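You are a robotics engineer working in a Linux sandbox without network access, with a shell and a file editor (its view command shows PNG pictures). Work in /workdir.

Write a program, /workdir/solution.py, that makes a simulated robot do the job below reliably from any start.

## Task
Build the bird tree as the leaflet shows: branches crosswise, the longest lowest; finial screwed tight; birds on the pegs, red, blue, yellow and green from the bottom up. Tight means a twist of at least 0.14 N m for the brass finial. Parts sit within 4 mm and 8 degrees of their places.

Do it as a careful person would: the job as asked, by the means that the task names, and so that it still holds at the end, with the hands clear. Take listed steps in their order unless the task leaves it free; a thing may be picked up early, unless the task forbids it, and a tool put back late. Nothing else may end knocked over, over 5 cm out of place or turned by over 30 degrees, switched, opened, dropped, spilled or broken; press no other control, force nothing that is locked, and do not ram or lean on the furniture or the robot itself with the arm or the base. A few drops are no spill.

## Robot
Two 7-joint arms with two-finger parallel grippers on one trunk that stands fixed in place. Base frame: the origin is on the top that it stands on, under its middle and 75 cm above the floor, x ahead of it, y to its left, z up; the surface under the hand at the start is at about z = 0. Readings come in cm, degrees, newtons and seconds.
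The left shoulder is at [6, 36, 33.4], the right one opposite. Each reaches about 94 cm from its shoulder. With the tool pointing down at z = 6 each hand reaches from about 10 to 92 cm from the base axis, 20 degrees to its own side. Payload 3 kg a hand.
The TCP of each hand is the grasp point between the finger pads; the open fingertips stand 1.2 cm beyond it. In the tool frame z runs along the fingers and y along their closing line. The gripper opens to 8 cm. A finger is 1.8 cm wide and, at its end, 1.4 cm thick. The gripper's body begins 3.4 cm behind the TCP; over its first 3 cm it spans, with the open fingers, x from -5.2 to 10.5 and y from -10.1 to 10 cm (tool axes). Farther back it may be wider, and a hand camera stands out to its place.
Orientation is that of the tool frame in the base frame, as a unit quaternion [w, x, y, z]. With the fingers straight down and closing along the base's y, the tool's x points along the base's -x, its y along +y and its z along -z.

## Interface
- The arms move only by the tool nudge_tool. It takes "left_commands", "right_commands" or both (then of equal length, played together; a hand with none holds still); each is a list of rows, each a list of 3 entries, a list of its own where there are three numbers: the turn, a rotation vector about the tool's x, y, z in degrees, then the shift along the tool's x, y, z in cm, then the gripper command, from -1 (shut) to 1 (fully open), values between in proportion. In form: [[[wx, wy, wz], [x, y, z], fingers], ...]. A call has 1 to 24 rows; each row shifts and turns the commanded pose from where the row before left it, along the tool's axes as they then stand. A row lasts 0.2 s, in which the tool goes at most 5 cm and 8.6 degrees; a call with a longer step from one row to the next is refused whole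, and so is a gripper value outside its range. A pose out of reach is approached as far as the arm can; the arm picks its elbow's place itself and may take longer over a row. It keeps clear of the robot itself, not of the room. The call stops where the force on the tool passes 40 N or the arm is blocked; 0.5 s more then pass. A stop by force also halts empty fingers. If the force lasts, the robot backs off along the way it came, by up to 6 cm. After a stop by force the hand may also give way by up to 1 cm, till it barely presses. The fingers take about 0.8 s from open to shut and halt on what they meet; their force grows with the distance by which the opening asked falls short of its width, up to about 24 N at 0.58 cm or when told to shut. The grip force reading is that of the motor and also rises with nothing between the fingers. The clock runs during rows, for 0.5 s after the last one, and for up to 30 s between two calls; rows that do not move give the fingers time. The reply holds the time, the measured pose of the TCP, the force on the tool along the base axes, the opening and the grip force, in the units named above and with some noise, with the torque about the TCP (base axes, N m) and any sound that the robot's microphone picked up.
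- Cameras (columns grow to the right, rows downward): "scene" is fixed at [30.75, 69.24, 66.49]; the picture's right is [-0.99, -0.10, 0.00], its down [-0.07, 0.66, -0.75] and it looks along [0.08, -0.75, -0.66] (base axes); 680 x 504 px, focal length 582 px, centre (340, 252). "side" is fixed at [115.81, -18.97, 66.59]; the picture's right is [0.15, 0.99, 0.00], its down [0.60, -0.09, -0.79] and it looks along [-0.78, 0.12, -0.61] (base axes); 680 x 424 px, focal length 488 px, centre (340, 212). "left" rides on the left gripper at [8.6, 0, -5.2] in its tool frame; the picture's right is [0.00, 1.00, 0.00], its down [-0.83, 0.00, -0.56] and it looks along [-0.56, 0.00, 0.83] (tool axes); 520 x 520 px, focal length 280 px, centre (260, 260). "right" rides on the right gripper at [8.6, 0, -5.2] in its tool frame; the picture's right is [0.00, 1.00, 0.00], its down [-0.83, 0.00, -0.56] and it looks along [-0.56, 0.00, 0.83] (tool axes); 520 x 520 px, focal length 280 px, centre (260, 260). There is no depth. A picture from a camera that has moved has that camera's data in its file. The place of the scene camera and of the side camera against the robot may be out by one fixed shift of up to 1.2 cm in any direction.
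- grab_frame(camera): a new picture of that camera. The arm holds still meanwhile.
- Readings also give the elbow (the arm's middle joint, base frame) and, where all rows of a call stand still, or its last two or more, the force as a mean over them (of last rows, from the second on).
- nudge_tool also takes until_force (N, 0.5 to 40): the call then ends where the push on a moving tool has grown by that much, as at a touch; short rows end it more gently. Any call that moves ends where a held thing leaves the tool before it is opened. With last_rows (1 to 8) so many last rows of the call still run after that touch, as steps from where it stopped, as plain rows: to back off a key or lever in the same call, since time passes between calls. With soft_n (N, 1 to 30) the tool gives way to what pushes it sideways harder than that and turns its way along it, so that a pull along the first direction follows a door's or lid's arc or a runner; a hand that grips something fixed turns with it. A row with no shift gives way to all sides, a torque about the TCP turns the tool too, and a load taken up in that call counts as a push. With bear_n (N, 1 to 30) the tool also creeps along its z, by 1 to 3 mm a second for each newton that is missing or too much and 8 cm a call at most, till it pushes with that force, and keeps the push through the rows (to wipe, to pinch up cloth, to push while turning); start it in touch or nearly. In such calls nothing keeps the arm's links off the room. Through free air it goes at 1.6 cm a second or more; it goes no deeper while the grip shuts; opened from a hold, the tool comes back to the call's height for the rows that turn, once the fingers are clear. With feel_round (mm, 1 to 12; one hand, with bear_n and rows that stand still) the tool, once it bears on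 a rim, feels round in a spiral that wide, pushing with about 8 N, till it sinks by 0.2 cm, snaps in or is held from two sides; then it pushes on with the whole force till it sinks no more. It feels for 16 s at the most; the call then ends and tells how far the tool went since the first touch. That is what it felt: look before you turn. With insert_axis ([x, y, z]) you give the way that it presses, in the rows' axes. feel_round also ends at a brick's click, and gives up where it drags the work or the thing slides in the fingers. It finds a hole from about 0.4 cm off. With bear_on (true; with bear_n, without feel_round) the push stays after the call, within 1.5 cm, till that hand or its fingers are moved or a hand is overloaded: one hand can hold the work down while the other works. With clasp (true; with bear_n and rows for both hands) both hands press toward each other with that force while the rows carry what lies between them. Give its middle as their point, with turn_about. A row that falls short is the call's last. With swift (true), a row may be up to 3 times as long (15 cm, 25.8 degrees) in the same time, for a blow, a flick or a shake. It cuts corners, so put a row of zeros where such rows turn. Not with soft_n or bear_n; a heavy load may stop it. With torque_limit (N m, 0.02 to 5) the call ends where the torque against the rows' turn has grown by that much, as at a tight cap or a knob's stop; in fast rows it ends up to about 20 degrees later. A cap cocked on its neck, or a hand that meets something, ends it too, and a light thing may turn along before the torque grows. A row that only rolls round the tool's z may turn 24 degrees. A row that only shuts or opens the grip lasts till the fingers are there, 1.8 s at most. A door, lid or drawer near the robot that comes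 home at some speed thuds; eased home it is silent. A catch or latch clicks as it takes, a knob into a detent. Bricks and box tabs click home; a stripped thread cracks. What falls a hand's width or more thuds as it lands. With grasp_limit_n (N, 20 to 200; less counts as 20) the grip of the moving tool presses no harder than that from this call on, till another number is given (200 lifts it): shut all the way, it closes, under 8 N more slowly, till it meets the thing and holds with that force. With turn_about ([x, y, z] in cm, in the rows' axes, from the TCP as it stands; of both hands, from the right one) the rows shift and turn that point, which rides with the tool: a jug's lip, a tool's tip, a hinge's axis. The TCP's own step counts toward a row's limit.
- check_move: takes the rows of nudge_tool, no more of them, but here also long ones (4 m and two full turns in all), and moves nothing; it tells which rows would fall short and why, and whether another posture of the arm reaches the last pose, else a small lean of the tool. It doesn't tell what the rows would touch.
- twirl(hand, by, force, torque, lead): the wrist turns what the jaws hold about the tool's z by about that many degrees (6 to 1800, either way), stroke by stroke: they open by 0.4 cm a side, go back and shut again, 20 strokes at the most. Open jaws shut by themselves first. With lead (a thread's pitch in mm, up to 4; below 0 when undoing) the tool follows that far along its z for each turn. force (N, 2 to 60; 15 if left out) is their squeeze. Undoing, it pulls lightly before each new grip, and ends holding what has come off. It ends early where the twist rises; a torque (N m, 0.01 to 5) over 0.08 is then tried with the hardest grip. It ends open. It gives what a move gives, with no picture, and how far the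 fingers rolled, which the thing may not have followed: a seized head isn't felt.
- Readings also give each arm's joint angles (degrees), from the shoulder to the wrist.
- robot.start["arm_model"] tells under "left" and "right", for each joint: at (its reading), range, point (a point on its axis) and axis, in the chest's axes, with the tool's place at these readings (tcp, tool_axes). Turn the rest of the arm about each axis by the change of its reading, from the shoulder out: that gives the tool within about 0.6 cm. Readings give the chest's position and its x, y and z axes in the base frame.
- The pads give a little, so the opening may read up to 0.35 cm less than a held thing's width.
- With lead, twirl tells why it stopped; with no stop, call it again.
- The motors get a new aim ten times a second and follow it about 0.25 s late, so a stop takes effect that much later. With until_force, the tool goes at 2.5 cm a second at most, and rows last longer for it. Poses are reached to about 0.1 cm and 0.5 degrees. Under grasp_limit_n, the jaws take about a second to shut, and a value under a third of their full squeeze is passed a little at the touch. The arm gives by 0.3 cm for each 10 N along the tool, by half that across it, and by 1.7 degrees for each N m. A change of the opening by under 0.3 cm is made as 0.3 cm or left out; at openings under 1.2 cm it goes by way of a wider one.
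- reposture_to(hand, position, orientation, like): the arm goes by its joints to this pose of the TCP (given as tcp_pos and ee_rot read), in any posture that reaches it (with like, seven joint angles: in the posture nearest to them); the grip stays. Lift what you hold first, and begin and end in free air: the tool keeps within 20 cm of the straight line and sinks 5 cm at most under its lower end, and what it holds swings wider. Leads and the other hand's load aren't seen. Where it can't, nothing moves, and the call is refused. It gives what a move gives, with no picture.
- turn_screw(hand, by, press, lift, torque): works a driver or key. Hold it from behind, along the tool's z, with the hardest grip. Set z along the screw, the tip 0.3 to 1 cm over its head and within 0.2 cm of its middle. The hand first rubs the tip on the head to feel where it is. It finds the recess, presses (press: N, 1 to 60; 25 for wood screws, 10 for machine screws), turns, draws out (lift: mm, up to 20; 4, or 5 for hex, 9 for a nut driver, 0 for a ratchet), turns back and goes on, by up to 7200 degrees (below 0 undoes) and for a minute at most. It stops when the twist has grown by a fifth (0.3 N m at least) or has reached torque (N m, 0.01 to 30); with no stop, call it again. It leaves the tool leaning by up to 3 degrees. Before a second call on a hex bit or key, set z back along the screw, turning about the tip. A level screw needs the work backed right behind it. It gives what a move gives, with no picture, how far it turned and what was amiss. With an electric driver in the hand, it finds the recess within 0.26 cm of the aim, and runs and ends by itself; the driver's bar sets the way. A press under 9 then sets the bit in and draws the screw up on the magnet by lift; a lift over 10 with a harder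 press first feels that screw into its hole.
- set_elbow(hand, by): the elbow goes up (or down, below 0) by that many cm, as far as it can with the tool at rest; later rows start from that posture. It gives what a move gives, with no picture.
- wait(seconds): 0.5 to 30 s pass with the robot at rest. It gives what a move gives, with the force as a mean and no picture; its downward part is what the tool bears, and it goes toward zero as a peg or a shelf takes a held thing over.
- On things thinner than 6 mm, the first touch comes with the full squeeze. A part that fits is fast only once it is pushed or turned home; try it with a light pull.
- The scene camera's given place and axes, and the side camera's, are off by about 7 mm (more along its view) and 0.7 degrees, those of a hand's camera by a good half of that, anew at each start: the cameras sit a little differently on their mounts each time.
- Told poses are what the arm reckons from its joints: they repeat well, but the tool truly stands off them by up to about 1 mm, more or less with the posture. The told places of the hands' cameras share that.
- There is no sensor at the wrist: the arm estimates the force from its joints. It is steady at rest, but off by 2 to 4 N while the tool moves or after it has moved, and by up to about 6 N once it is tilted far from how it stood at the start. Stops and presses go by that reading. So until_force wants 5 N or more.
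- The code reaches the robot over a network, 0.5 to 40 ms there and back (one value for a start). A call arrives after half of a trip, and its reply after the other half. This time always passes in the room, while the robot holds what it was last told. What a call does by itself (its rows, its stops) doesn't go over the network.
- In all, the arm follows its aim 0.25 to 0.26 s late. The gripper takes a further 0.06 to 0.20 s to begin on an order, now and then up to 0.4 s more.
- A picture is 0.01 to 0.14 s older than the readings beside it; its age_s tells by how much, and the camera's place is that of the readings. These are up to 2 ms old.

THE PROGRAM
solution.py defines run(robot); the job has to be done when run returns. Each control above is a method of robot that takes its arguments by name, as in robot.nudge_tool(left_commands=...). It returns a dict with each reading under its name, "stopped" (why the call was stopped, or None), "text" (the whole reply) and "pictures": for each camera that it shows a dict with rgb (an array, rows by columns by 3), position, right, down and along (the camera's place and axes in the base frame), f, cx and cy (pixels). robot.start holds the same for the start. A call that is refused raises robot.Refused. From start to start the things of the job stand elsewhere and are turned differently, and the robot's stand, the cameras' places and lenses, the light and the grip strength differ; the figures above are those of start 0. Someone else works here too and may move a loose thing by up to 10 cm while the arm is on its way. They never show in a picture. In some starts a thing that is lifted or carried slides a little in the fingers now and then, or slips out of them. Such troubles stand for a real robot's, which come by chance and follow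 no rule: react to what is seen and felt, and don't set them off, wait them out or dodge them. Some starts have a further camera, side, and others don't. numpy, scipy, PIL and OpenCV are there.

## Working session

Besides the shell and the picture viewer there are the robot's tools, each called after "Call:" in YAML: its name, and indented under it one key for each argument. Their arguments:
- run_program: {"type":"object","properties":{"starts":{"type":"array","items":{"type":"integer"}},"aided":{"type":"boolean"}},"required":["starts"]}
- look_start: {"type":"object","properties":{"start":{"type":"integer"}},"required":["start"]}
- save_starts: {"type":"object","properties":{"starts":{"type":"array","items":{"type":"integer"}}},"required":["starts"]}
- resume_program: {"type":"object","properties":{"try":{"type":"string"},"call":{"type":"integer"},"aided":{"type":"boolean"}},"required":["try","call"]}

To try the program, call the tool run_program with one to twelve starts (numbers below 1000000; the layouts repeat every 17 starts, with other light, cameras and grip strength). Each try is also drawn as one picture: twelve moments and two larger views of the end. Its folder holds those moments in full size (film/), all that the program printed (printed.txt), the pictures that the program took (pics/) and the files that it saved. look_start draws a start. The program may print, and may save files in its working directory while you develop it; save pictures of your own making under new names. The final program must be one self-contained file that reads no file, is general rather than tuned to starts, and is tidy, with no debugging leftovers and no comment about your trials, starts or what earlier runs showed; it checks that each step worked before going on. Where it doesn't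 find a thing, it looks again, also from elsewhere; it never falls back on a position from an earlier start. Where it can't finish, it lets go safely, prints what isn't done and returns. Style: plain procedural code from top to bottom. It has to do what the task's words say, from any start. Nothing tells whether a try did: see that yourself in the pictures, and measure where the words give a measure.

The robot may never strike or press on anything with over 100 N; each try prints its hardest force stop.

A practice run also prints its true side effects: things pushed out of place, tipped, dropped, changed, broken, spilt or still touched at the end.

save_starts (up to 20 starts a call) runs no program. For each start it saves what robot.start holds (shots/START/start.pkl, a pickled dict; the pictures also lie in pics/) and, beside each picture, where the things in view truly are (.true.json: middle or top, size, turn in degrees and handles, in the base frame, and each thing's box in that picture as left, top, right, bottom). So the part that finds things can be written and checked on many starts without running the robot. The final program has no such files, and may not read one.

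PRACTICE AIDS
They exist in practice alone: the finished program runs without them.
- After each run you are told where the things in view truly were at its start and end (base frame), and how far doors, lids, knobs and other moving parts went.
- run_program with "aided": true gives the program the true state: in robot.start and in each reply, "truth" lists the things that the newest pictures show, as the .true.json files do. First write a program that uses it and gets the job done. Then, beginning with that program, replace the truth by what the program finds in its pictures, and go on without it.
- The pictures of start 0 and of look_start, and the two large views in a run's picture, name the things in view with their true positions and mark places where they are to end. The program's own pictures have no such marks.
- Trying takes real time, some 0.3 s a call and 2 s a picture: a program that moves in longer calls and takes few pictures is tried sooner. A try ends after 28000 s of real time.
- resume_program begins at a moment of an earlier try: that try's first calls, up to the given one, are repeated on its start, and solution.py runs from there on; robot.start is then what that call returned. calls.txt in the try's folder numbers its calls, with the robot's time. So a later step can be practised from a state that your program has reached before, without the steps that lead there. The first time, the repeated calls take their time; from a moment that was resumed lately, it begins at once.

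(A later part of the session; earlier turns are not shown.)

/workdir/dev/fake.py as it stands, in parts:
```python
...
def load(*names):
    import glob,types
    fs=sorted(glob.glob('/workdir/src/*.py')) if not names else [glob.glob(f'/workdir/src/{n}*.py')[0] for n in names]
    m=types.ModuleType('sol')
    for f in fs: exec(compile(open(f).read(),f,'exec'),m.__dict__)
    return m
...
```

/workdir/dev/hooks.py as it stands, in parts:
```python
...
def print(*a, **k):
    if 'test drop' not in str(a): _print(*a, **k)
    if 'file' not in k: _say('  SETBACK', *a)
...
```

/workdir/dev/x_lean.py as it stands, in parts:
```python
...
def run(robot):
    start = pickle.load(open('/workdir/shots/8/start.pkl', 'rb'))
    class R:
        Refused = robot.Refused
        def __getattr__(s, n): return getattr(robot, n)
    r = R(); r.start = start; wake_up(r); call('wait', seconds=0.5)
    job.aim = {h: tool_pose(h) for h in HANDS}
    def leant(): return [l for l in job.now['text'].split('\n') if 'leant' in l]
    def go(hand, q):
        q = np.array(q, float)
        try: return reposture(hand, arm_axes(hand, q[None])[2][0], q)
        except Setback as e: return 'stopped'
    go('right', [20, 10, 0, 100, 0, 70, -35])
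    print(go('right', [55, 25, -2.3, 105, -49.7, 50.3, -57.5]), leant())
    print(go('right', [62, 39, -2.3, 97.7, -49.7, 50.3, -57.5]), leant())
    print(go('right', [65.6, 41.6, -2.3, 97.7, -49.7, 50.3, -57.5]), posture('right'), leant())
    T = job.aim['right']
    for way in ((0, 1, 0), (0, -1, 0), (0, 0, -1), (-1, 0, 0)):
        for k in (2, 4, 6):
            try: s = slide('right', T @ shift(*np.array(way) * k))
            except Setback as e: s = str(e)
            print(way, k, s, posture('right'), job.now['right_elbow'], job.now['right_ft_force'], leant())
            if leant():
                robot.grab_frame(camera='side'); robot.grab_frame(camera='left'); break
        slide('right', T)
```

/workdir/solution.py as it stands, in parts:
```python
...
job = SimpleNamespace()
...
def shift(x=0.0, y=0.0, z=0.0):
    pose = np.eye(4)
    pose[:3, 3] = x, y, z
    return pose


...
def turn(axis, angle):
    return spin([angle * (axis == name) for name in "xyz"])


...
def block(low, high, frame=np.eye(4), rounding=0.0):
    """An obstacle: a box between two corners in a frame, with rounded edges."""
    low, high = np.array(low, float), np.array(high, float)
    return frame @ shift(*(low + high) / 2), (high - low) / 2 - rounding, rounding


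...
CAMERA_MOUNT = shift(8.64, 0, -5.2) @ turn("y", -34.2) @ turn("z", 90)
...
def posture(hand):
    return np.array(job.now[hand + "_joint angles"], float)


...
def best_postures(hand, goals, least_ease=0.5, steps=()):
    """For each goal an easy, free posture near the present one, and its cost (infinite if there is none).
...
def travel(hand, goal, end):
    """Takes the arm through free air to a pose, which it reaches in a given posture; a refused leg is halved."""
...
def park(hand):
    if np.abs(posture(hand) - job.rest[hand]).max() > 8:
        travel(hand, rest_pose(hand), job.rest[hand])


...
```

Call:
resume_program:
  try: "023_start76"
  call: 486

```text
start 76: the program ran to its end; ended at 939 s after 25 calls; force stops 0; side effects: none; picture: runs/031_start76/film.png
truly, at the start (base frame, cm): square tree stem middle [41.7, -44.0, 2.5], turned -102.0 degrees; wooden spacer middle [65.2, -5.1, 2.8], turned -163.0 degrees; perching bird middle [67.4, -11.1, 1.9], turned 37.0 degrees; perching bird middle [36.5, 9.1, 1.9], turned 129.0 degrees; perching bird middle [52.3, 24.7, 3.1], turned -172.0 degrees; wooden spacer middle [65.8, 0.8, 2.8], turned -80.0 degrees; long branch middle [52.3, -41.5, 2.2], turned 90.0 degrees; perching bird middle [59.7, -1.7, 3.1], turned -102.0 degrees; longest branch middle [47.0, -47.0, 2.2], turned 90.0 degrees; wooden spacer middle [61.9, 15.0, 2.8], turned -156.0 degrees; perching bird middle [43.7, 3.3, 3.1], turned 41.0 degrees; perching bird middle [63.0, 22.2, 3.1], turned 112.0 degrees; perching bird middle [43.6, 9.6, 3.1], turned 79.0 degrees; wooden spacer middle [56.4, 18.7, 2.8], turned 86.0 degrees; shortest branch middle [65.8, -28.1, 2.2], turned 145.0 degrees; perching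 bird middle [57.1, 9.5, 3.1], turned -69.0 degrees
truly, at the end (base frame, cm): wooden spacer middle [52.4, -17.0, 14.2], turned -168.0 degrees; perching bird middle [52.3, -6.7, 10.0], turned 95.0 degrees; perching bird middle [51.9, -27.3, 10.0], turned 87.0 degrees; perching bird middle [43.0, -17.0, 13.5], turned 90.0 degrees; wooden spacer middle [52.4, -17.0, 18.4], turned -114.0 degrees; long branch middle [52.4, -17.0, 12.4], turned -180.0 degrees; perching bird middle [48.9, 20.9, 3.1], turned -91.0 degrees; longest branch middle [52.5, -17.0, 8.1], turned -91.0 degrees; wooden spacer middle [52.6, -17.0, 9.8], turned -90.0 degrees; perching bird middle [43.7, 3.3, 3.1], turned 41.0 degrees; perching bird middle [63.0, 22.2, 3.1], turned 112.0 degrees; perching bird middle [43.6, 9.6, 3.1], turned 79.0 degrees; wooden spacer middle [52.5, -16.9, 5.6], turned 27.0 degrees; shortest branch middle [52.4, -17.0, 20.9], turned -179.0 degrees; perching bird middle [57.1, 9.4, 3.1], turned -69.0 degrees; short branch middle [52.4, -17.0, 16.7], turned -90.0 degrees
True []
True []
True [ 65.7  41.6  -2.4  97.7 -49.8  50.5 -57.3] []
(0, 1, 0) 2 None [ 65.8  39.   -2.7 102.5 -51.1  48.9 -55.3] [17.19, -12.2, 52.79] [0.9, -1.8, 0.8] []
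(0, 1, 0) 4 None [ 65.8  36.3  -3.1 107.2 -52.6  47.4 -53.4] [16.79, -13.1, 53.99] [0.2, -1.3, 1.6] []
(0, 1, 0) 6 None [ 65.9  33.8  -3.5 111.5 -54.1  46.1 -51.6] [16.39, -13.91, 55.1] [0.9, -1.4, 1.5] ['the right upper arm leant on something, up to 7 N']
(0, -1, 0) 2 None [ 65.1  44.6  -1.3  92.3 -48.9  52.6 -59. ] [18.01, -10.59, 50.09] [1.8, -3.2, 1.5] []
(0, -1, 0) 4 None [ 65.   47.8  -0.8  86.6 -47.7  54.6 -61. ] [18.28, -9.79, 48.49] [1.6, -2.9, 0.4] []
(0, -1, 0) 6 None [ 65.   51.3  -0.4  80.4 -46.6  56.7 -63.1] [18.7, -9.0, 46.7] [2.7, -3.2, 0.7] []
(0, 0, -1) 2 None [ 65.4  39.7  -0.6  98.3 -49.7  52.4 -57.5] [17.11, -11.89, 52.4] [1.4, -3.7, 2.1] []
(0, 0, -1) 4 None [ 66.   38.    0.1  98.6 -49.   54.2 -57.8] [16.5, -12.3, 53.19] [1.3, -3.5, 2.1] []
(0, 0, -1) 6 None [ 66.7  36.3   0.9  99.  -48.2  56.  -58.1] [15.89, -12.69, 54.0] [1.8, -3.8, 2.4] ['the right upper arm leant on something, up to 5 N']
(-1, 0, 0) 2 None [ 66.9  42.9  -2.1  97.2 -49.8  50.7 -55.9] [17.09, -10.78, 50.9] [1.7, -1.7, 2.4] []
(-1, 0, 0) 4 None [ 68.   44.4  -1.8  96.5 -49.8  51.  -54.3] [16.71, -10.11, 50.22] [2.1, -1.9, 3.8] []
(-1, 0, 0) 6 None [ 69.1  45.9  -1.4  95.7 -49.8  51.4 -52.7] [16.29, -9.5, 49.51] [2.9, -1.5, 2.5] []
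```

```bash
cd /workdir && python - <<'E'
s=open('dev/x_lean.py').read()
s=s[:s.index("    go('right', [20, 10")]+'''    def aim(hand, eye, at):
        eye, at = np.array(eye, float), np.array(at, float)
        best = None
        for roll in range(0, 360, 30):
            z = (at - eye) / norm(at - eye); x = np.cross(z, (0, 0, 1)); x /= norm(x)
            C = shift(*eye); C[:3, :3] = np.array([x, np.cross(z, x), z]).T
            T = C @ turn('z', roll) @ inv(CAMERA_MOUNT)
            q, c = best_postures(hand, T[None], 0.1)
            if np.isfinite(c[0]) and (best is None or c[0] < best[0]): best = c[0], T, q[0]
        print(hand, best and best[2])
        if best:
            travel(hand, best[1], best[2]); robot.grab_frame(camera=hand)
    job.leaflet = [block((15, -42, 0), (36, 4, 28))]
    aim('left', (36, 8, 52), (0, 0, 52))
    aim('left', (22, 34, 52), (0, 0, 52))
    park('left')
    aim('right', (24, -30, 52), (0, 0, 52))
'''
open('dev/x_lean.py','w').write(s)
E
cat src/[a-c]*.py dev/x_lean.py > solution.py; tail -22 solution.py | head -3
```

```text
    def leant(): return [l for l in job.now['text'].split('\n') if 'leant' in l]
    def go(hand, q):
        q = np.array(q, float)
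```

```bash
cd /workdir && tail -16 solution.py
```

```text
        eye, at = np.array(eye, float), np.array(at, float)
        best = None
        for roll in range(0, 360, 30):
            z = (at - eye) / norm(at - eye); x = np.cross(z, (0, 0, 1)); x /= norm(x)
            C = shift(*eye); C[:3, :3] = np.array([x, np.cross(z, x), z]).T
            T = C @ turn('z', roll) @ inv(CAMERA_MOUNT)
            q, c = best_postures(hand, T[None], 0.1)
            if np.isfinite(c[0]) and (best is None or c[0] < best[0]): best = c[0], T, q[0]
        print(hand, best and best[2])
        if best:
            travel(hand, best[1], best[2]); robot.grab_frame(camera=hand)
    job.leaflet = [block((15, -42, 0), (36, 4, 28))]
    aim('left', (36, 8, 52), (0, 0, 52))
    aim('left', (22, 34, 52), (0, 0, 52))
    park('left')
    aim('right', (24, -30, 52), (0, 0, 52))
```

Call:
resume_program:
  try: "023_start76"
  call: 3

```text
start 76: the program crashed; ended at 6 s after 1 calls; force stops 0; side effects: none; picture: runs/032_start76/film.png
truly, at the start (base frame, cm): square tree stem middle [41.7, -44.0, 2.5], turned -102.0 degrees; wooden spacer middle [65.2, -5.1, 2.8], turned -163.0 degrees; perching bird middle [67.4, -11.1, 1.9], turned 37.0 degrees; perching bird middle [36.5, 9.1, 1.9], turned 129.0 degrees; perching bird middle [52.3, 24.7, 3.1], turned -172.0 degrees; wooden spacer middle [65.8, 0.8, 2.8], turned -80.0 degrees; long branch middle [52.3, -41.5, 2.2], turned 90.0 degrees; perching bird middle [59.7, -1.7, 3.1], turned -102.0 degrees; longest branch middle [47.0, -47.0, 2.2], turned 90.0 degrees; wooden spacer middle [61.9, 15.0, 2.8], turned -156.0 degrees; perching bird middle [43.7, 3.3, 3.1], turned 41.0 degrees; perching bird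 middle [63.0, 22.2, 3.1], turned 112.0 degrees; perching bird middle [43.6, 9.6, 3.1], turned 79.0 degrees; wooden spacer middle [56.4, 18.7, 2.8], turned 86.0 degrees; shortest branch middle [65.8, -28.1, 2.2], turned 145.0 degrees; perching bird middle [57.1, 9.5, 3.1], turned -69.0 degrees
truly, at the end (base frame, cm): square tree stem middle [41.7, -44.0, 2.5], turned -102.0 degrees; wooden spacer middle [65.2, -5.1, 2.8], turned -163.0 degrees; perching bird middle [67.4, -11.1, 1.9], turned 37.0 degrees; perching bird middle [36.5, 9.1, 1.9], turned 129.0 degrees; perching bird middle [52.3, 24.7, 3.1], turned -172.0 degrees; wooden spacer middle [65.8, 0.8, 2.8], turned -80.0 degrees; long branch middle [52.3, -41.5, 2.2], turned 90.0 degrees; perching bird middle [59.7, -1.7, 3.1], turned -102.0 degrees; longest branch middle [47.0, -47.0, 2.2], turned 90.0 degrees; wooden spacer middle [61.9, 15.0, 2.8], turned -156.0 degrees; perching bird middle [43.7, 3.3, 3.1], turned 41.0 degrees; perching bird middle [63.0, 22.2, 3.1], turned 112.0 degrees; perching bird middle [43.6, 9.6, 3.1], turned 79.0 degrees; wooden spacer middle [56.4, 18.7, 2.8], turned 86.0 degrees; shortest branch middle [65.8, -28.1, 2.2], turned 145.0 degrees; perching bird middle [57.1, 9.5, 3.1], turned -69.0 degrees
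left [ 31.8  10.1   8.4  87.9  40.8 147.3 -71.5]
Traceback (most recent call last):
  File "solution.py", line 615, in run
    aim('left', (36, 8, 52), (0, 0, 52))
    ~~~^^^^^^^^^^^^^^^^^^^^^^^^^^^^^^^^^
  File "solution.py", line 613, in aim
    travel(hand, best[1], best[2]); robot.grab_frame(camera=hand)
    ~~~~~~^^^^^^^^^^^^^^^^^^^^^^^^
  File "solution.py", line 539, in travel
    way = find_way(hand, posture(hand), end, margin)
  File "solution.py", line 501, in find_way
    stops = np.vstack([job.rest[hand], *(detours(hand, around) for around in (start, end, (start + end) / 2))])
                      ^^^^^^^^^^^^^^^^^^^^^^^^^^^^^^^^^^^^^^^^^^^^^^^^^^^^^^^^^^^^^^^^^^^^^^^^^^^^^^^^^^^^^^^^
  File "solution.py", line 501, in <genexpr>
    stops = np.vstack([job.rest[hand], *(detours(hand, around) for around in (start, end, (start + end) / 2))])
                                         ~~~~~~~^^^^^^^^^^^^^^
  File "solution.py", line 493, in detours
    offsets += [(job.site @ turn("z", angle))[:3, 0] * 7 + (0, 0, 1) for angle in range(0, 360, 45)]
                 ^^^^^^^^
AttributeError: 'types.SimpleNamespace' object has no attribute 'site'
```

```bash
cd /workdir && sed -i "s/    job.leaflet = \[block((15/    job.site = shift(52.5, -17); job.leaflet = [block((15/" dev/x_lean.py && cat src/[a-c]*.py dev/x_lean.py > solution.py
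```

```text
(no output)
```

Call:
resume_program:
  try: "023_start76"
  call: 3

```text
start 76: the program ran to its end; ended at 15 s after 8 calls; force stops 0; side effects: none; picture: runs/033_start76/film.png
truly, at the start (base frame, cm): square tree stem middle [41.7, -44.0, 2.5], turned -102.0 degrees; wooden spacer middle [65.2, -5.1, 2.8], turned -163.0 degrees; perching bird middle [67.4, -11.1, 1.9], turned 37.0 degrees; perching bird middle [36.5, 9.1, 1.9], turned 129.0 degrees; perching bird middle [52.3, 24.7, 3.1], turned -172.0 degrees; wooden spacer middle [65.8, 0.8, 2.8], turned -80.0 degrees; long branch middle [52.3, -41.5, 2.2], turned 90.0 degrees; perching bird middle [59.7, -1.7, 3.1], turned -102.0 degrees; longest branch middle [47.0, -47.0, 2.2], turned 90.0 degrees; wooden spacer middle [61.9, 15.0, 2.8], turned -156.0 degrees; perching bird middle [43.7, 3.3, 3.1], turned 41.0 degrees; perching bird middle [63.0, 22.2, 3.1], turned 112.0 degrees; perching bird middle [43.6, 9.6, 3.1], turned 79.0 degrees; wooden spacer middle [56.4, 18.7, 2.8], turned 86.0 degrees; shortest branch middle [65.8, -28.1, 2.2], turned 145.0 degrees; perching bird middle [57.1, 9.5, 3.1], turned -69.0 degrees
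truly, at the end (base frame, cm): square tree stem middle [41.7, -44.0, 2.5], turned -102.0 degrees; wooden spacer middle [65.2, -5.1, 2.8], turned -163.0 degrees; perching bird middle [67.4, -11.1, 1.9], turned 37.0 degrees; perching bird middle [36.5, 9.1, 1.9], turned 129.0 degrees; perching bird middle [52.3, 24.7, 3.1], turned -172.0 degrees; wooden spacer middle [65.8, 0.8, 2.8], turned -80.0 degrees; long branch middle [52.3, -41.5, 2.2], turned 90.0 degrees; perching bird middle [59.7, -1.7, 3.1], turned -102.0 degrees; longest branch middle [47.0, -47.0, 2.2], turned 90.0 degrees; wooden spacer middle [61.9, 15.0, 2.8], turned -156.0 degrees; perching bird middle [43.7, 3.3, 3.1], turned 41.0 degrees; perching bird middle [63.0, 22.2, 3.1], turned 112.0 degrees; perching bird middle [43.6, 9.6, 3.1], turned 79.0 degrees; wooden spacer middle [56.4, 18.7, 2.8], turned 86.0 degrees; shortest branch middle [65.8, -28.1, 2.2], turned 145.0 degrees; perching bird middle [57.1, 9.5, 3.1], turned -69.0 degrees
left [ 31.8  10.1   8.4  87.9  40.8 147.3 -71.5]
left [  4.1 -35.9  -5.9 135.2  42.2 143.3 -68.1]
right [ 11.7 -31.3  -4.5 132.1  44.8 140.4 -66.9]
```

```bash
cd /workdir && python - <<'E'
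import glob,cv2,numpy as np
fs=[f for f in sorted(glob.glob('runs/033_start76/pics/*.png')) if '003_' not in f]
print(fs); cv2.imwrite('dev/o.png',np.hstack([cv2.imread(f) for f in fs]))
E
```

```text
['runs/033_start76/pics/007_left.png', 'runs/033_start76/pics/009_left.png', 'runs/033_start76/pics/013_right.png']
```

View /workdir/dev/o.png

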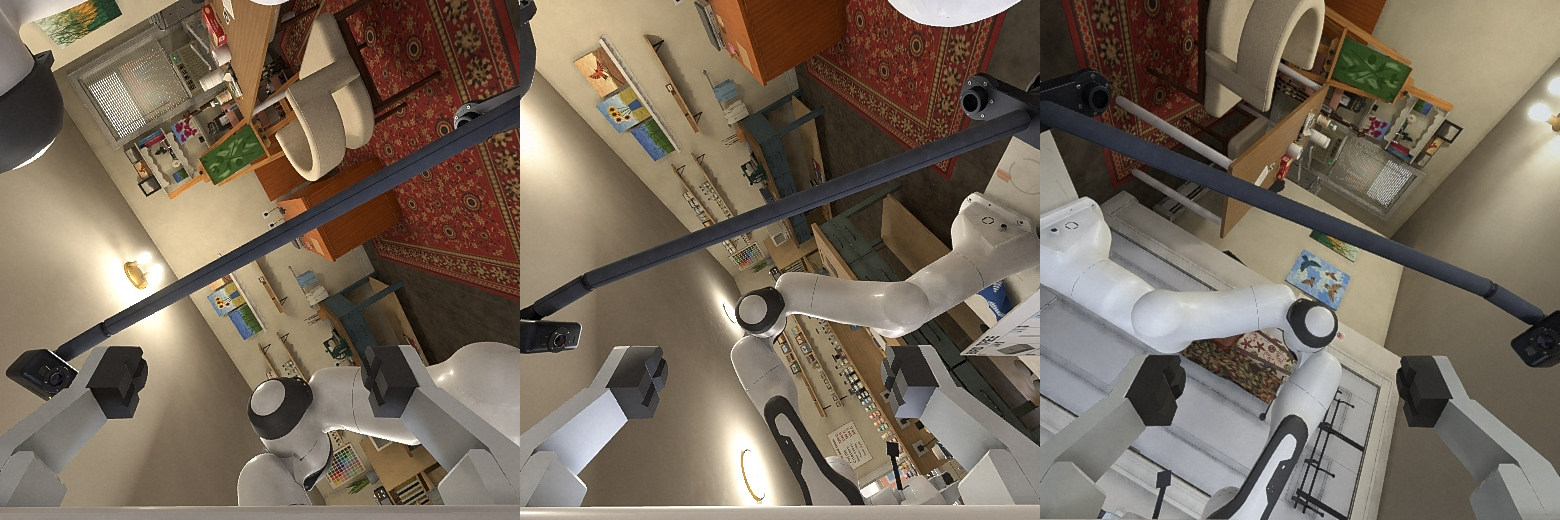

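```bash
cd /workdir && python - <<'E'
import json,numpy as np
np.set_printoptions(precision=1,suppress=True)
C=[json.load(open(f'runs/033_start76/pics/{n}.json')) for n in ('007_left','009_left','013_right')]
def ray(c,p): 
    d=np.array(c['right'])*(p[0]-c['cx'])+np.array(c['down'])*(p[1]-c['cy'])+np.array(c['along'])*c['f']; return np.array(c['position']),d/np.linalg.norm(d)
def tri(ps):
    A=0;b=0
    for c,p in zip(C,ps):
        if p is None: continue
        o,d=ray(c,p);M=np.eye(3)-np.outer(d,d);A=A+M;b=b+M@o
    return np.linalg.solve(A,b)
print('head',tri([(42,375),(30,335),(495,338)]),'bend',tri([(103,330),(68,281),(448,290)]),'clamp',tri([(468,118),(455,100),(57,95)]))
# the post's axis: planes through each camera and the line in its picture
L=[((103,330),(500,125)),((68,281),(500,122)),((448,290),(20,125))]
for z in (10,30,45,55,65):
    A=[];b=[]
    for c,(p,q) in zip(C,L):
        o,d=ray(c,p);n=np.cross(d,ray(c,q)[1]);n/=np.linalg.norm(n);A.append(n[:2]);b.append(n@o-n[2]*z)
    print(z,np.linalg.lstsq(np.array(A),np.array(b),rcond=None)[0])
E
```

```text
head [-9.7 -0.2 91.1] bend [-15.5   0.3  82.8] clamp [-8.1  0.3 11.7]
10 [ 1.1 -0.1]
30 [-3.5  0. ]
45 [-6.9  0.1]
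55 [-9.2  0.1]
65 [-11.5   0.2]
```

```bash
cd /workdir && python - <<'E'
s=open('dev/x_lean.py').read()
s=s[:s.index("    def aim(hand")]+'''    print(go('left', [-60, -20, 0, 110, 0, 80, -10]))
    def scan(tag, qs):
        out = []
        for q in qs:
            ok = go('right', q); l = leant()
            if l or ok is not True: out.append((ok, posture('right')[:4].tolist(), l and l[0][10:]))
            if ok == 'stopped' or len(out) > 3: break
        print(tag, posture('right')[:4], out)
    go('right', [20, 10, 0, 100, 0, 70, -35]); go('right', [50, 10, 0, 100, 0, 70, -35])
    for j2 in (10, 25, 33, 42):
        go('right', [50, j2, 0, 95, 0, 70, -35])
        scan(f'j2={j2}', [[j1, j2, 0, 95, 0, 70, -35] for j1 in range(58, 84, 3)])
    go('right', [50, 33, 0, 105, -50, 48, -52])
    scan('tilted', [[j1, 33.5, -3, 111.5, -54, 46, -52] for j1 in np.arange(61, 76, 1.5)])
    robot.grab_frame(camera='side'); robot.grab_frame(camera='scene')
'''
open('dev/x_lean.py','w').write(s)
E
cat src/[a-c]*.py dev/x_lean.py > solution.py; tail -3 solution.py
```

```text
    go('right', [50, 33, 0, 105, -50, 48, -52])
    scan('tilted', [[j1, 33.5, -3, 111.5, -54, 46, -52] for j1 in np.arange(61, 76, 1.5)])
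    robot.grab_frame(camera='side'); robot.grab_frame(camera='scene')
```

Call:
resume_program:
  try: "023_start76"
  call: 3

```text
start 76: the program ran to its end; ended at 55 s after 55 calls; force stops 0; side effects: none; picture: runs/034_start76/film.png
truly, at the start (base frame, cm): square tree stem middle [41.7, -44.0, 2.5], turned -102.0 degrees; wooden spacer middle [65.2, -5.1, 2.8], turned -163.0 degrees; perching bird middle [67.4, -11.1, 1.9], turned 37.0 degrees; perching bird middle [36.5, 9.1, 1.9], turned 129.0 degrees; perching bird middle [52.3, 24.7, 3.1], turned -172.0 degrees; wooden spacer middle [65.8, 0.8, 2.8], turned -80.0 degrees; long branch middle [52.3, -41.5, 2.2], turned 90.0 degrees; perching bird middle [59.7, -1.7, 3.1], turned -102.0 degrees; longest branch middle [47.0, -47.0, 2.2], turned 90.0 degrees; wooden spacer middle [61.9, 15.0, 2.8], turned -156.0 degrees; perching bird middle [43.7, 3.3, 3.1], turned 41.0 degrees; perching bird middle [63.0, 22.2, 3.1], turned 112.0 degrees; perching bird middle [43.6, 9.6, 3.1], turned 79.0 degrees; wooden spacer middle [56.4, 18.7, 2.8], turned 86.0 degrees; shortest branch middle [65.8, -28.1, 2.2], turned 145.0 degrees; perching bird middle [57.1, 9.5, 3.1], turned -69.0 degrees
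truly, at the end (base frame, cm): square tree stem middle [41.7, -44.0, 2.5], turned -101.0 degrees; wooden spacer middle [65.2, -5.1, 2.8], turned -163.0 degrees; perching bird middle [67.4, -11.1, 1.9], turned 37.0 degrees; perching bird middle [36.5, 9.1, 1.9], turned 129.0 degrees; perching bird middle [52.3, 24.7, 3.1], turned -172.0 degrees; wooden spacer middle [65.8, 0.8, 2.8], turned -80.0 degrees; long branch middle [52.3, -41.5, 2.2], turned 90.0 degrees; perching bird middle [59.7, -1.7, 3.1], turned -102.0 degrees; longest branch middle [47.0, -47.0, 2.2], turned 90.0 degrees; wooden spacer middle [61.9, 15.0, 2.8], turned -156.0 degrees; perching bird middle [43.7, 3.3, 3.1], turned 41.0 degrees; perching bird middle [63.0, 22.2, 3.1], turned 112.0 degrees; perching bird middle [41.3, 9.9, 2.7], turned 83.0 degrees; wooden spacer middle [56.4, 18.7, 2.8], turned 86.0 degrees; shortest branch middle [65.8, -28.1, 2.2], turned 145.0 degrees; perching bird middle [57.1, 9.5, 3.1], turned -69.0 degrees
True
j2=10 [72.3 10.1  4.2 94.9] [(False, [72.3, 10.1, 4.2, 94.9], []), (False, [72.3, 10.1, 4.2, 94.9], [])]
j2=25 [71.  25.1 -1.2 94.9] [(False, [71.0, 25.1, -1.2, 94.9], []), (False, [71.0, 25.1, -1.2, 94.9], []), (False, [71.0, 25.1, -1.2, 94.9], []), (False, [71.0, 25.1, -1.2, 94.9], [])]
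j2=33 [65.1 33.1  2.1 94.9] [(False, [65.1, 33.1, 2.1, 94.9], []), (False, [65.1, 33.1, 2.1, 94.9], []), (False, [65.1, 33.1, 2.1, 94.9], []), (False, [65.1, 33.1, 2.1, 94.9], [])]
j2=42 [65.3 42.   1.8 95. ] [(False, [65.3, 42.0, 1.8, 95.0], []), (False, [65.3, 42.0, 1.8, 95.0], []), (False, [65.3, 42.0, 1.8, 95.0], []), (False, [65.3, 42.0, 1.8, 95.0], [])]
tilted [ 72.6  33.5  -0.8 111.3] []
```

```bash
cd /workdir && python - <<'E'
import cv2,numpy as np,glob
ims=[]
for r in ('76','72'):
    fs=sorted(glob.glob(f'runs/023_start{r}/film/*.png'))
    a,b=cv2.imread(fs[1]),cv2.imread(fs[-1]); print(fs[1],fs[-1],a.shape)
    g=lambda i:cv2.cvtColor(i,cv2.COLOR_BGR2GRAY)
    a0=cv2.imread(fs[0])
    ims.append(np.dstack([g(b),g(b),g(a0)]))
h=min(i.shape[0] for i in ims)
cv2.imwrite('dev/o.png',np.hstack([i[:h] for i in ims]))
E
```

```text
runs/023_start76/film/01_45s.png runs/023_start76/film/11_1222s.png (400, 640, 3)
runs/023_start72/film/01_44s.png runs/023_start72/film/11_1082s.png (400, 640, 3)
```

View /workdir/dev/o.png

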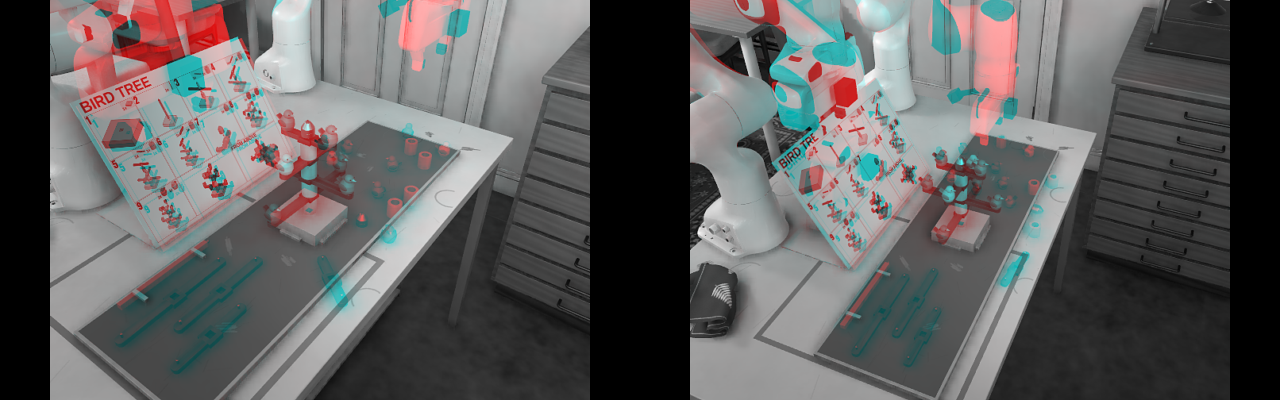

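```bash
cd /workdir && cat > dev/leaf.py <<'E'
"how far the leaflet moved in each film frame (px of the film picture)"
import cv2, numpy as np, glob, sys, pickle, json
for r in sorted(glob.glob(f'/workdir/runs/{sys.argv[1]}_*')):
    fs = sorted(glob.glob(r + '/film/[01]*.png'))
    g = [cv2.imread(f, 0) for f in fs]
    a = g[0]; mask = np.zeros_like(a)
    edges = cv2.morphologyEx(a, cv2.MORPH_BLACKHAT, np.ones((5, 5), np.uint8)); bright = cv2.blur(a, (21, 21))
    dens = cv2.blur(((edges > 25) & (bright > np.percentile(a, 65))).astype(np.float32), (61, 61))
    y, x = np.unravel_index(dens.argmax(), dens.shape); cv2.circle(mask, (int(x), int(y)), 45, 255, -1)
    p = cv2.goodFeaturesToTrack(a, 80, 0.02, 3, mask=mask); out = []
    for f, b in zip(fs[1:], g[1:]):
        q, st, err = cv2.calcOpticalFlowPyrLK(a, b, p, None, winSize=(13, 13), maxLevel=2)
        ok = (st.ravel() > 0) & (err.ravel() < 14)
        out.append('%s:%.1f' % (f.split('_')[-1][:-5], np.linalg.norm(np.median((q - p)[ok, 0], 0))) if ok.sum() > 8 else '?')
    print(r.split('/')[-1], (int(x), int(y)), *out)
E
python dev/leaf.py 023
```

```text
023_start69 (203, 151) ? ? 124:0.0 177:0.0 223:4.5 316:4.4 ? ? 784:3.8 ? 1095:3.9
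023_start70 (191, 124) 25:0.0 63:0.0 116:0.0 147:0.0 204:0.0 253:0.0 350:0.0 434:0.0 537:0.0 762:0.1 846:0.0
023_start71 (245, 145) 45:0.0 ? 159:0.0 223:0.0 308:0.0 384:0.0 531:0.0 789:0.1 ? 1150:0.0 1297:0.0
023_start72 (221, 211) 44:0.1 ? 142:0.0 179:0.0 254:7.2 317:7.2 439:7.4 564:7.2 828:5.2 970:5.3 1082:5.3
023_start73 (260, 123) ? ? 133:0.0 192:0.0 254:0.0 360:0.0 ? ? ? ? 1184:0.0
023_start74 (258, 140) ? ? ? 177:0.0 253:3.9 ? ? 696:3.9 ? 1010:3.4 1124:3.9
023_start75 (194, 158) ? 64:0.0 131:0.0 187:0.0 ? 328:0.1 ? 702:0.0 914:0.1 1017:0.0 1133:0.0
023_start76 (239, 120) ? 68:0.1 133:0.0 ? 270:6.1 336:5.3 ? 738:5.6 962:5.3 1067:5.7 1222:5.2
023_start77 (431, 172) 38:0.2 63:0.0 136:0.1 ? 279:0.1 345:0.1 ? 738:0.1 958:0.0 1067:0.1 1203:0.0
023_start78 (406, 157) ? 61:0.0 ? 187:0.0 263:0.0 332:0.1 ? ? ? ? 1149:0.0
023_start79 (242, 135) ? ? 138:0.0 ? ? ? ? ? ? ? 1136:3.5
023_start80 (198, 239) 27:0.0 ? ? ? ? ? 393:0.0 594:0.0 ? 984:0.0 1084:0.0
```

```bash
cd /workdir/dev && . ./sect.sh; sect 023_start70 finial 210 | head -60; cat ed.py; cat sect.sh
```

```text
[435] === finial [15.29 8.2 . ] lean 0 real 1109
[435] grasp left w2.4 g0.3 (15.3 8.2 1.5 h15 t0 r0) [1s]
[441] refit finial q0.82/0.82 moved [-.09 -.01 . ] rot 0 
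[441] grasp left w2.4 g5.8 (15.2 8.2 2.6 h15 t0 r-0) [2s]
[444] feel (15.2 8.2 2.6 h15 t0 r-0) short .00 off [-. -.01 .02] F [1.0, -.2, 1.5] w4.22
[447] in hand q0.81 w2.24 d[.03 -.02 .02] r[-.22 .83 -.04] 
[447] seat (0.1 .0 23.6 h30 t1 r-0) drop .0
[452] in hand q0.86 w2.24 d[-.02 -. .03] r[.25 .03 -.07] 
[452] mate q0.63 d[-.03 -.06 -.01] r[.34 -.23 .5 ] 
[452] seat (0.1 -.0 23.6 h45 t1 r-0) drop .0
[456] feel (0.1 -.0 24.0 h45 t1 r-0) short .00 off [-.02 -.04 .16] F [.3, .6, 2.6] w2.24
[457] in hand q0.83 w2.24 d[.01 -. -. ] r[.2 .14 -.15] 
[458] feel (0.1 -.0 23.6 h45 t1 r-0) short .00 off [.02 -.08 .55] F [-.1, 1.3, 9.1] w2.24
[458] screw_tight
[459] twirl 720 time: 712.5
left_tcp_pos: [52.55, -16.96, 24.03]
left_ee_rot | None 24.15 [52.55, -16.96, 24.03] 3.58
[459] ! twirl ['fingers rolled: 720.0']
[460] twirl 720 time: 761.9
left_tcp_pos: [52.51, -16.91, 23.91]
left_ee_rot | None 24.03 [52.51, -16.91, 23.91] 3.56
[460] ! twirl ['fingers rolled: 720.0']
[461] twirl 720 time: 815.2
left_tcp_pos: [52.53, -17.04, 25.13]
left_ee_rot | the grip shut on nothing 23.91 [52.53, -17.04, 25.13] .0
[461] ! twirl the grip shut on nothing ['fingers rolled: 660.0', 'stopped: the grip shut on nothing']
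[462] twirl 720 time: 817.2
left_tcp_pos: [52.53, -17.04, 25.14]
left_ee_rot | the jaws are shut, and hold nothing 25.13 [52.53, -17.04, 25.14] .0
[462] ! twirl the jaws are shut, and hold nothing ['fingers rolled: .0', 'stopped: the jaws are shut, and hold nothing']
[463] twirl -1800 time: 819.3
left_tcp_pos: [52.53, -17.04, 25.14]
left_ee_rot | the jaws are shut, and hold nothing 25.14 [52.53, -17.04, 25.14] .0
[463] ! twirl the jaws are shut, and hold nothing ['fingers rolled: .0', 'stopped: the jaws are shut, and hold nothing']
[464] twirl 720 time: 821.3
left_tcp_pos: [52.53, -17.04, 25.14]
left_ee_rot | the jaws are shut, and hold nothing 25.14 [52.53, -17.04, 25.14] .0
[464] ! twirl the jaws are shut, and hold nothing ['fingers rolled: .0', 'stopped: the jaws are shut, and hold nothing']
[465] twirl -90.0 time: 823.4
left_tcp_pos: [52.53, -17.04, 25.14]
left_ee_rot | the jaws are shut, and hold nothing 25.14 [52.53, -17.04, 25.14] .0
[465] ! twirl the jaws are shut, and hold nothing ['fingers rolled: .0', 'stopped: the jaws are shut, and hold nothing']
[466] twirl 720 time: 825.4
left_tcp_pos: [52.53, -17.04, 25.14]
left_ee_rot | the jaws are shut, and hold nothing 25.14 [52.53, -17.04, 25.14] .0
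[466] ! twirl the jaws are shut, and hold nothing ['fingers rolled: .0', 'stopped: the jaws are shut, and hold nothing']
[467] twirl -90.0 time: 827.5
left_tcp_pos: [52.53, -17.04, 25.14]
left_ee_rot | the jaws are shut, and hold nothing 25.14 [52.53, -17.04, 25.14] .0
[467] ! twirl the jaws are shut, and hold nothing ['fingers rolled: .0', 'stopped: the jaws are shut, and hold nothing']
[468] twirl 720 time: 829.5
left_tcp_pos: [52.53, -17.04, 25.14]
left_ee_rot | the jaws are shut, and hold nothing 25.14 [52.53, -17.04, 25.14] .0
[468] ! twirl the jaws are shut, and hold nothing ['fingers rolled: .0', 'stopped: the jaws are shut, and hold nothing']
[469] twirl -90.0 time: 831.5
left_tcp_pos: [52.53, -17.04, 25.14]
left_ee_rot | the jaws are shut, and hold nothing 25.14 [52.53, -17.04, 25.14] .0
[469] ! twirl the jaws are shut, and hold nothing ['fingers rolled: .0', 'stopped: the jaws are shut, and hold nothing']
[470] twirl 720 time: 833.6
left_tcp_pos: [52.53, -17.04, 25.14]
def ed(name,*pairs):
    import glob
    p=glob.glob(f'/workdir/src/{name}*.py')[0] if len(name)==1 else name;s=open(p).read()
    for a,b in zip(pairs[::2],pairs[1::2]):
        assert s.count(a)==1,(s.count(a),a)
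        s=s.replace(a,b)
    open(p,'w').write(s)
sect () 
{ 
    awk -v n="$2" '/=== /{f=index($0,n)} f' ../runs/$1/log.txt | grep -v "changed by as much\| sag \|mount$" | sed -E 's/ +/ /g; s/\[ /[/g; s/ [0-9]+s\]/]/; s/([ [-])0\./\1./g' | cut -c1-${3:-130}
}
```

```bash
cd /workdir/dev && grep -h -B4 -A3 "jaws closed" ../runs/023_*/log.txt | cut -c1-170 | head -90
```

```text
[488 876s]   grasp right w3.5 g1.0 (5.2 38.1 3.0 h-99 t0 r-7) [6s]
[493 886s]   refit second yellow bird q0.82/0.82 moved [ 0.18 -0.04 -0.  ] rot 1 
[493 886s]   grasp right w3.5 g1.0 (5.4 38.1 3.0 h-100 t0 r-7) [1s]
[495 891s]   feel (5.4 38.1 3.0 h-100 t0 r-7) short 0.00 off [ 0.   -0.02 -0.06] F [1.9, -0.6, 0.2] w5.31
[497 893s]   SETBACK second yellow bird: the jaws closed to 2.9 cm instead of 3.5 cm
[498 894s]   grasp left w2.8 g0.3 (6.1 38.2 2.9 h-152 t-38 r0) [7s]
[505 910s]   refit second yellow bird q0.75/0.75 moved [-0.15  0.01 -0.  ] rot 1 
[505 910s]   grasp left w2.8 g0.3 (6.0 38.2 2.9 h-151 t-38 r0) [1s]
--
[395 744s]   grasp left w3.5 g1.0 (-15.5 26.3 1.8 h13 t0 r-7) [9s]
[401 758s]   refit second red bird q0.77/0.77 moved [-0.02 -0.01 -0.  ] rot 0 
[401 758s]   grasp left w3.5 g1.0 (-15.5 26.3 1.8 h13 t0 r-7) [1s]
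[403 764s]   feel (-15.5 26.3 1.8 h13 t0 r-7) short 0.00 off [-0.01  0.   -0.03] F [-2.1, -0.2, 1.0] w5.29
[405 766s]   SETBACK second red bird: the jaws closed to 2.9 cm instead of 3.5 cm
[406 767s]   grasp left w3.5 g1.4 (-15.3 26.3 2.2 h-167 t-30 r7) [3s]
[412 777s]   refit second red bird q0.79/0.79 moved [-0.02  0.29  0.  ] rot 0 
[412 777s]   grasp left w3.5 g1.4 (-15.3 26.6 2.2 h-167 t-30 r7) [1s]
--
[550 994s]   grasp left w3.5 g1.0 (10.6 15.1 3.0 h157 t0 r7) [2s]
[556 1006s]   refit second yellow bird q0.80/0.80 moved [-0.07  0.02  0.  ] rot 2 
[556 1006s]   grasp left w3.5 g1.0 (10.6 15.1 3.0 h158 t0 r7) [1s]
[558 1012s]   feel (10.6 15.1 3.0 h158 t0 r7) short 0.00 off [-0.03 -0.02 -0.01] F [-2.0, 1.3, 1.6] w5.26
[560 1015s]   SETBACK second yellow bird: the jaws closed to 2.9 cm instead of 3.5 cm
[561 1016s]   grasp right w3.5 g1.4 (10.8 15.0 3.4 h158 t-38 r7) [3s]
[569 1031s]   refit second yellow bird q0.78/0.78 moved [ 0.06 -0.05  0.  ] rot 0 
[569 1031s]   grasp right w3.5 g1.4 (10.8 14.9 3.4 h159 t-38 r7) [1s]
--
[543 996s]   refit second green bird q0.00/0.00 LOST 
[543 996s]   find [('second green bird', '[-3.21 23.63  1.2 ] ')] [0.76, 0.0] [2s]
[543 996s]   grasp left w3.5 g1.0 (-8.6 20.3 3.0 h41 t0 r7) [4s]
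[545 1004s]   feel (-8.6 20.3 3.0 h41 t0 r7) short 0.00 off [ 0.05  0.02 -0.04] F [-0.3, -0.4, -1.2] w5.34
[547 1006s]   SETBACK second yellow bird: the jaws closed to 2.9 cm instead of 3.5 cm
[548 1008s]   grasp left w3.5 g2.9 (-8.6 20.3 3.0 h63 t0 r7) [7s]
[553 1016s]   refit second yellow bird q0.82/0.82 moved [-0.22  0.21 -0.  ] rot 0 
[553 1016s]   grasp left w3.5 g2.9 (-8.9 20.5 3.0 h63 t0 r7) [1s]
[555 1021s]   feel (-8.9 20.5 3.0 h63 t0 r7) short 0.00 off [ 0.01 -0.01  0.02] F [0.2, -0.2, -0.5] w5.31
[557 1023s]   SETBACK second yellow bird: the jaws closed to 2.9 cm instead of 3.5 cm
[558 1024s]   grasp left w3.5 g1.0 (-8.9 20.5 3.0 h41 t0 r7) [3s]
[563 1032s]   refit second yellow bird q0.79/0.79 moved [-0.53  0.27  0.  ] rot 1 
[563 1032s]   grasp left w3.5 g1.0 (-9.4 20.7 3.0 h40 t0 r7) [1s]
[565 1037s]   feel (-9.4 20.7 3.0 h40 t0 r7) short 0.00 off [ 0.05 -0.03 -0.01] F [-1.1, 0.0, 1.1] w5.31
[567 1040s]   SETBACK second yellow bird: the jaws closed to 2.9 cm instead of 3.5 cm
[568 1041s]   grasp right w3.5 g1.4 (-9.5 20.7 3.4 h40 t-22 r7) [7s]
[575 1056s]   refit second yellow bird q0.79/0.79 moved [-0.3   0.37  0.  ] rot 0 
[575 1056s]   grasp right w3.5 g2.0 (-9.8 21.0 3.4 h47 t-22 r7) [1s]
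--
[465 860s]   grasp right w3.5 g2.0 (17.9 16.0 1.8 h13 t10 r5) [1s]
[473 874s]   refit first yellow bird q0.72/0.72 moved [ 0.02 -0.07  0.01] rot 3 
[473 874s]   grasp right w3.5 g3.7 (18.0 15.8 2.1 h8 t11 r-8) [1s]
[476 880s]   feel (18.0 15.8 2.1 h8 t11 r-8) short 0.00 off [ 0.02  0.06 -0.02] F [-0.3, 1.5, 0.2] w5.27
[478 882s]   SETBACK first yellow bird: the jaws closed to 2.7 cm instead of 3.5 cm
[479 884s]   grasp right w3.5 g3.7 (18.0 15.8 2.1 h8 t11 r-8) [3s]
[484 888s]   refit first yellow bird q0.67/0.67 moved [-0.17  0.3  -0.29] rot 15 
[484 888s]   grasp right w3.5 g2.4 (17.8 16.3 1.9 h12 t6 r8) [1s]
```

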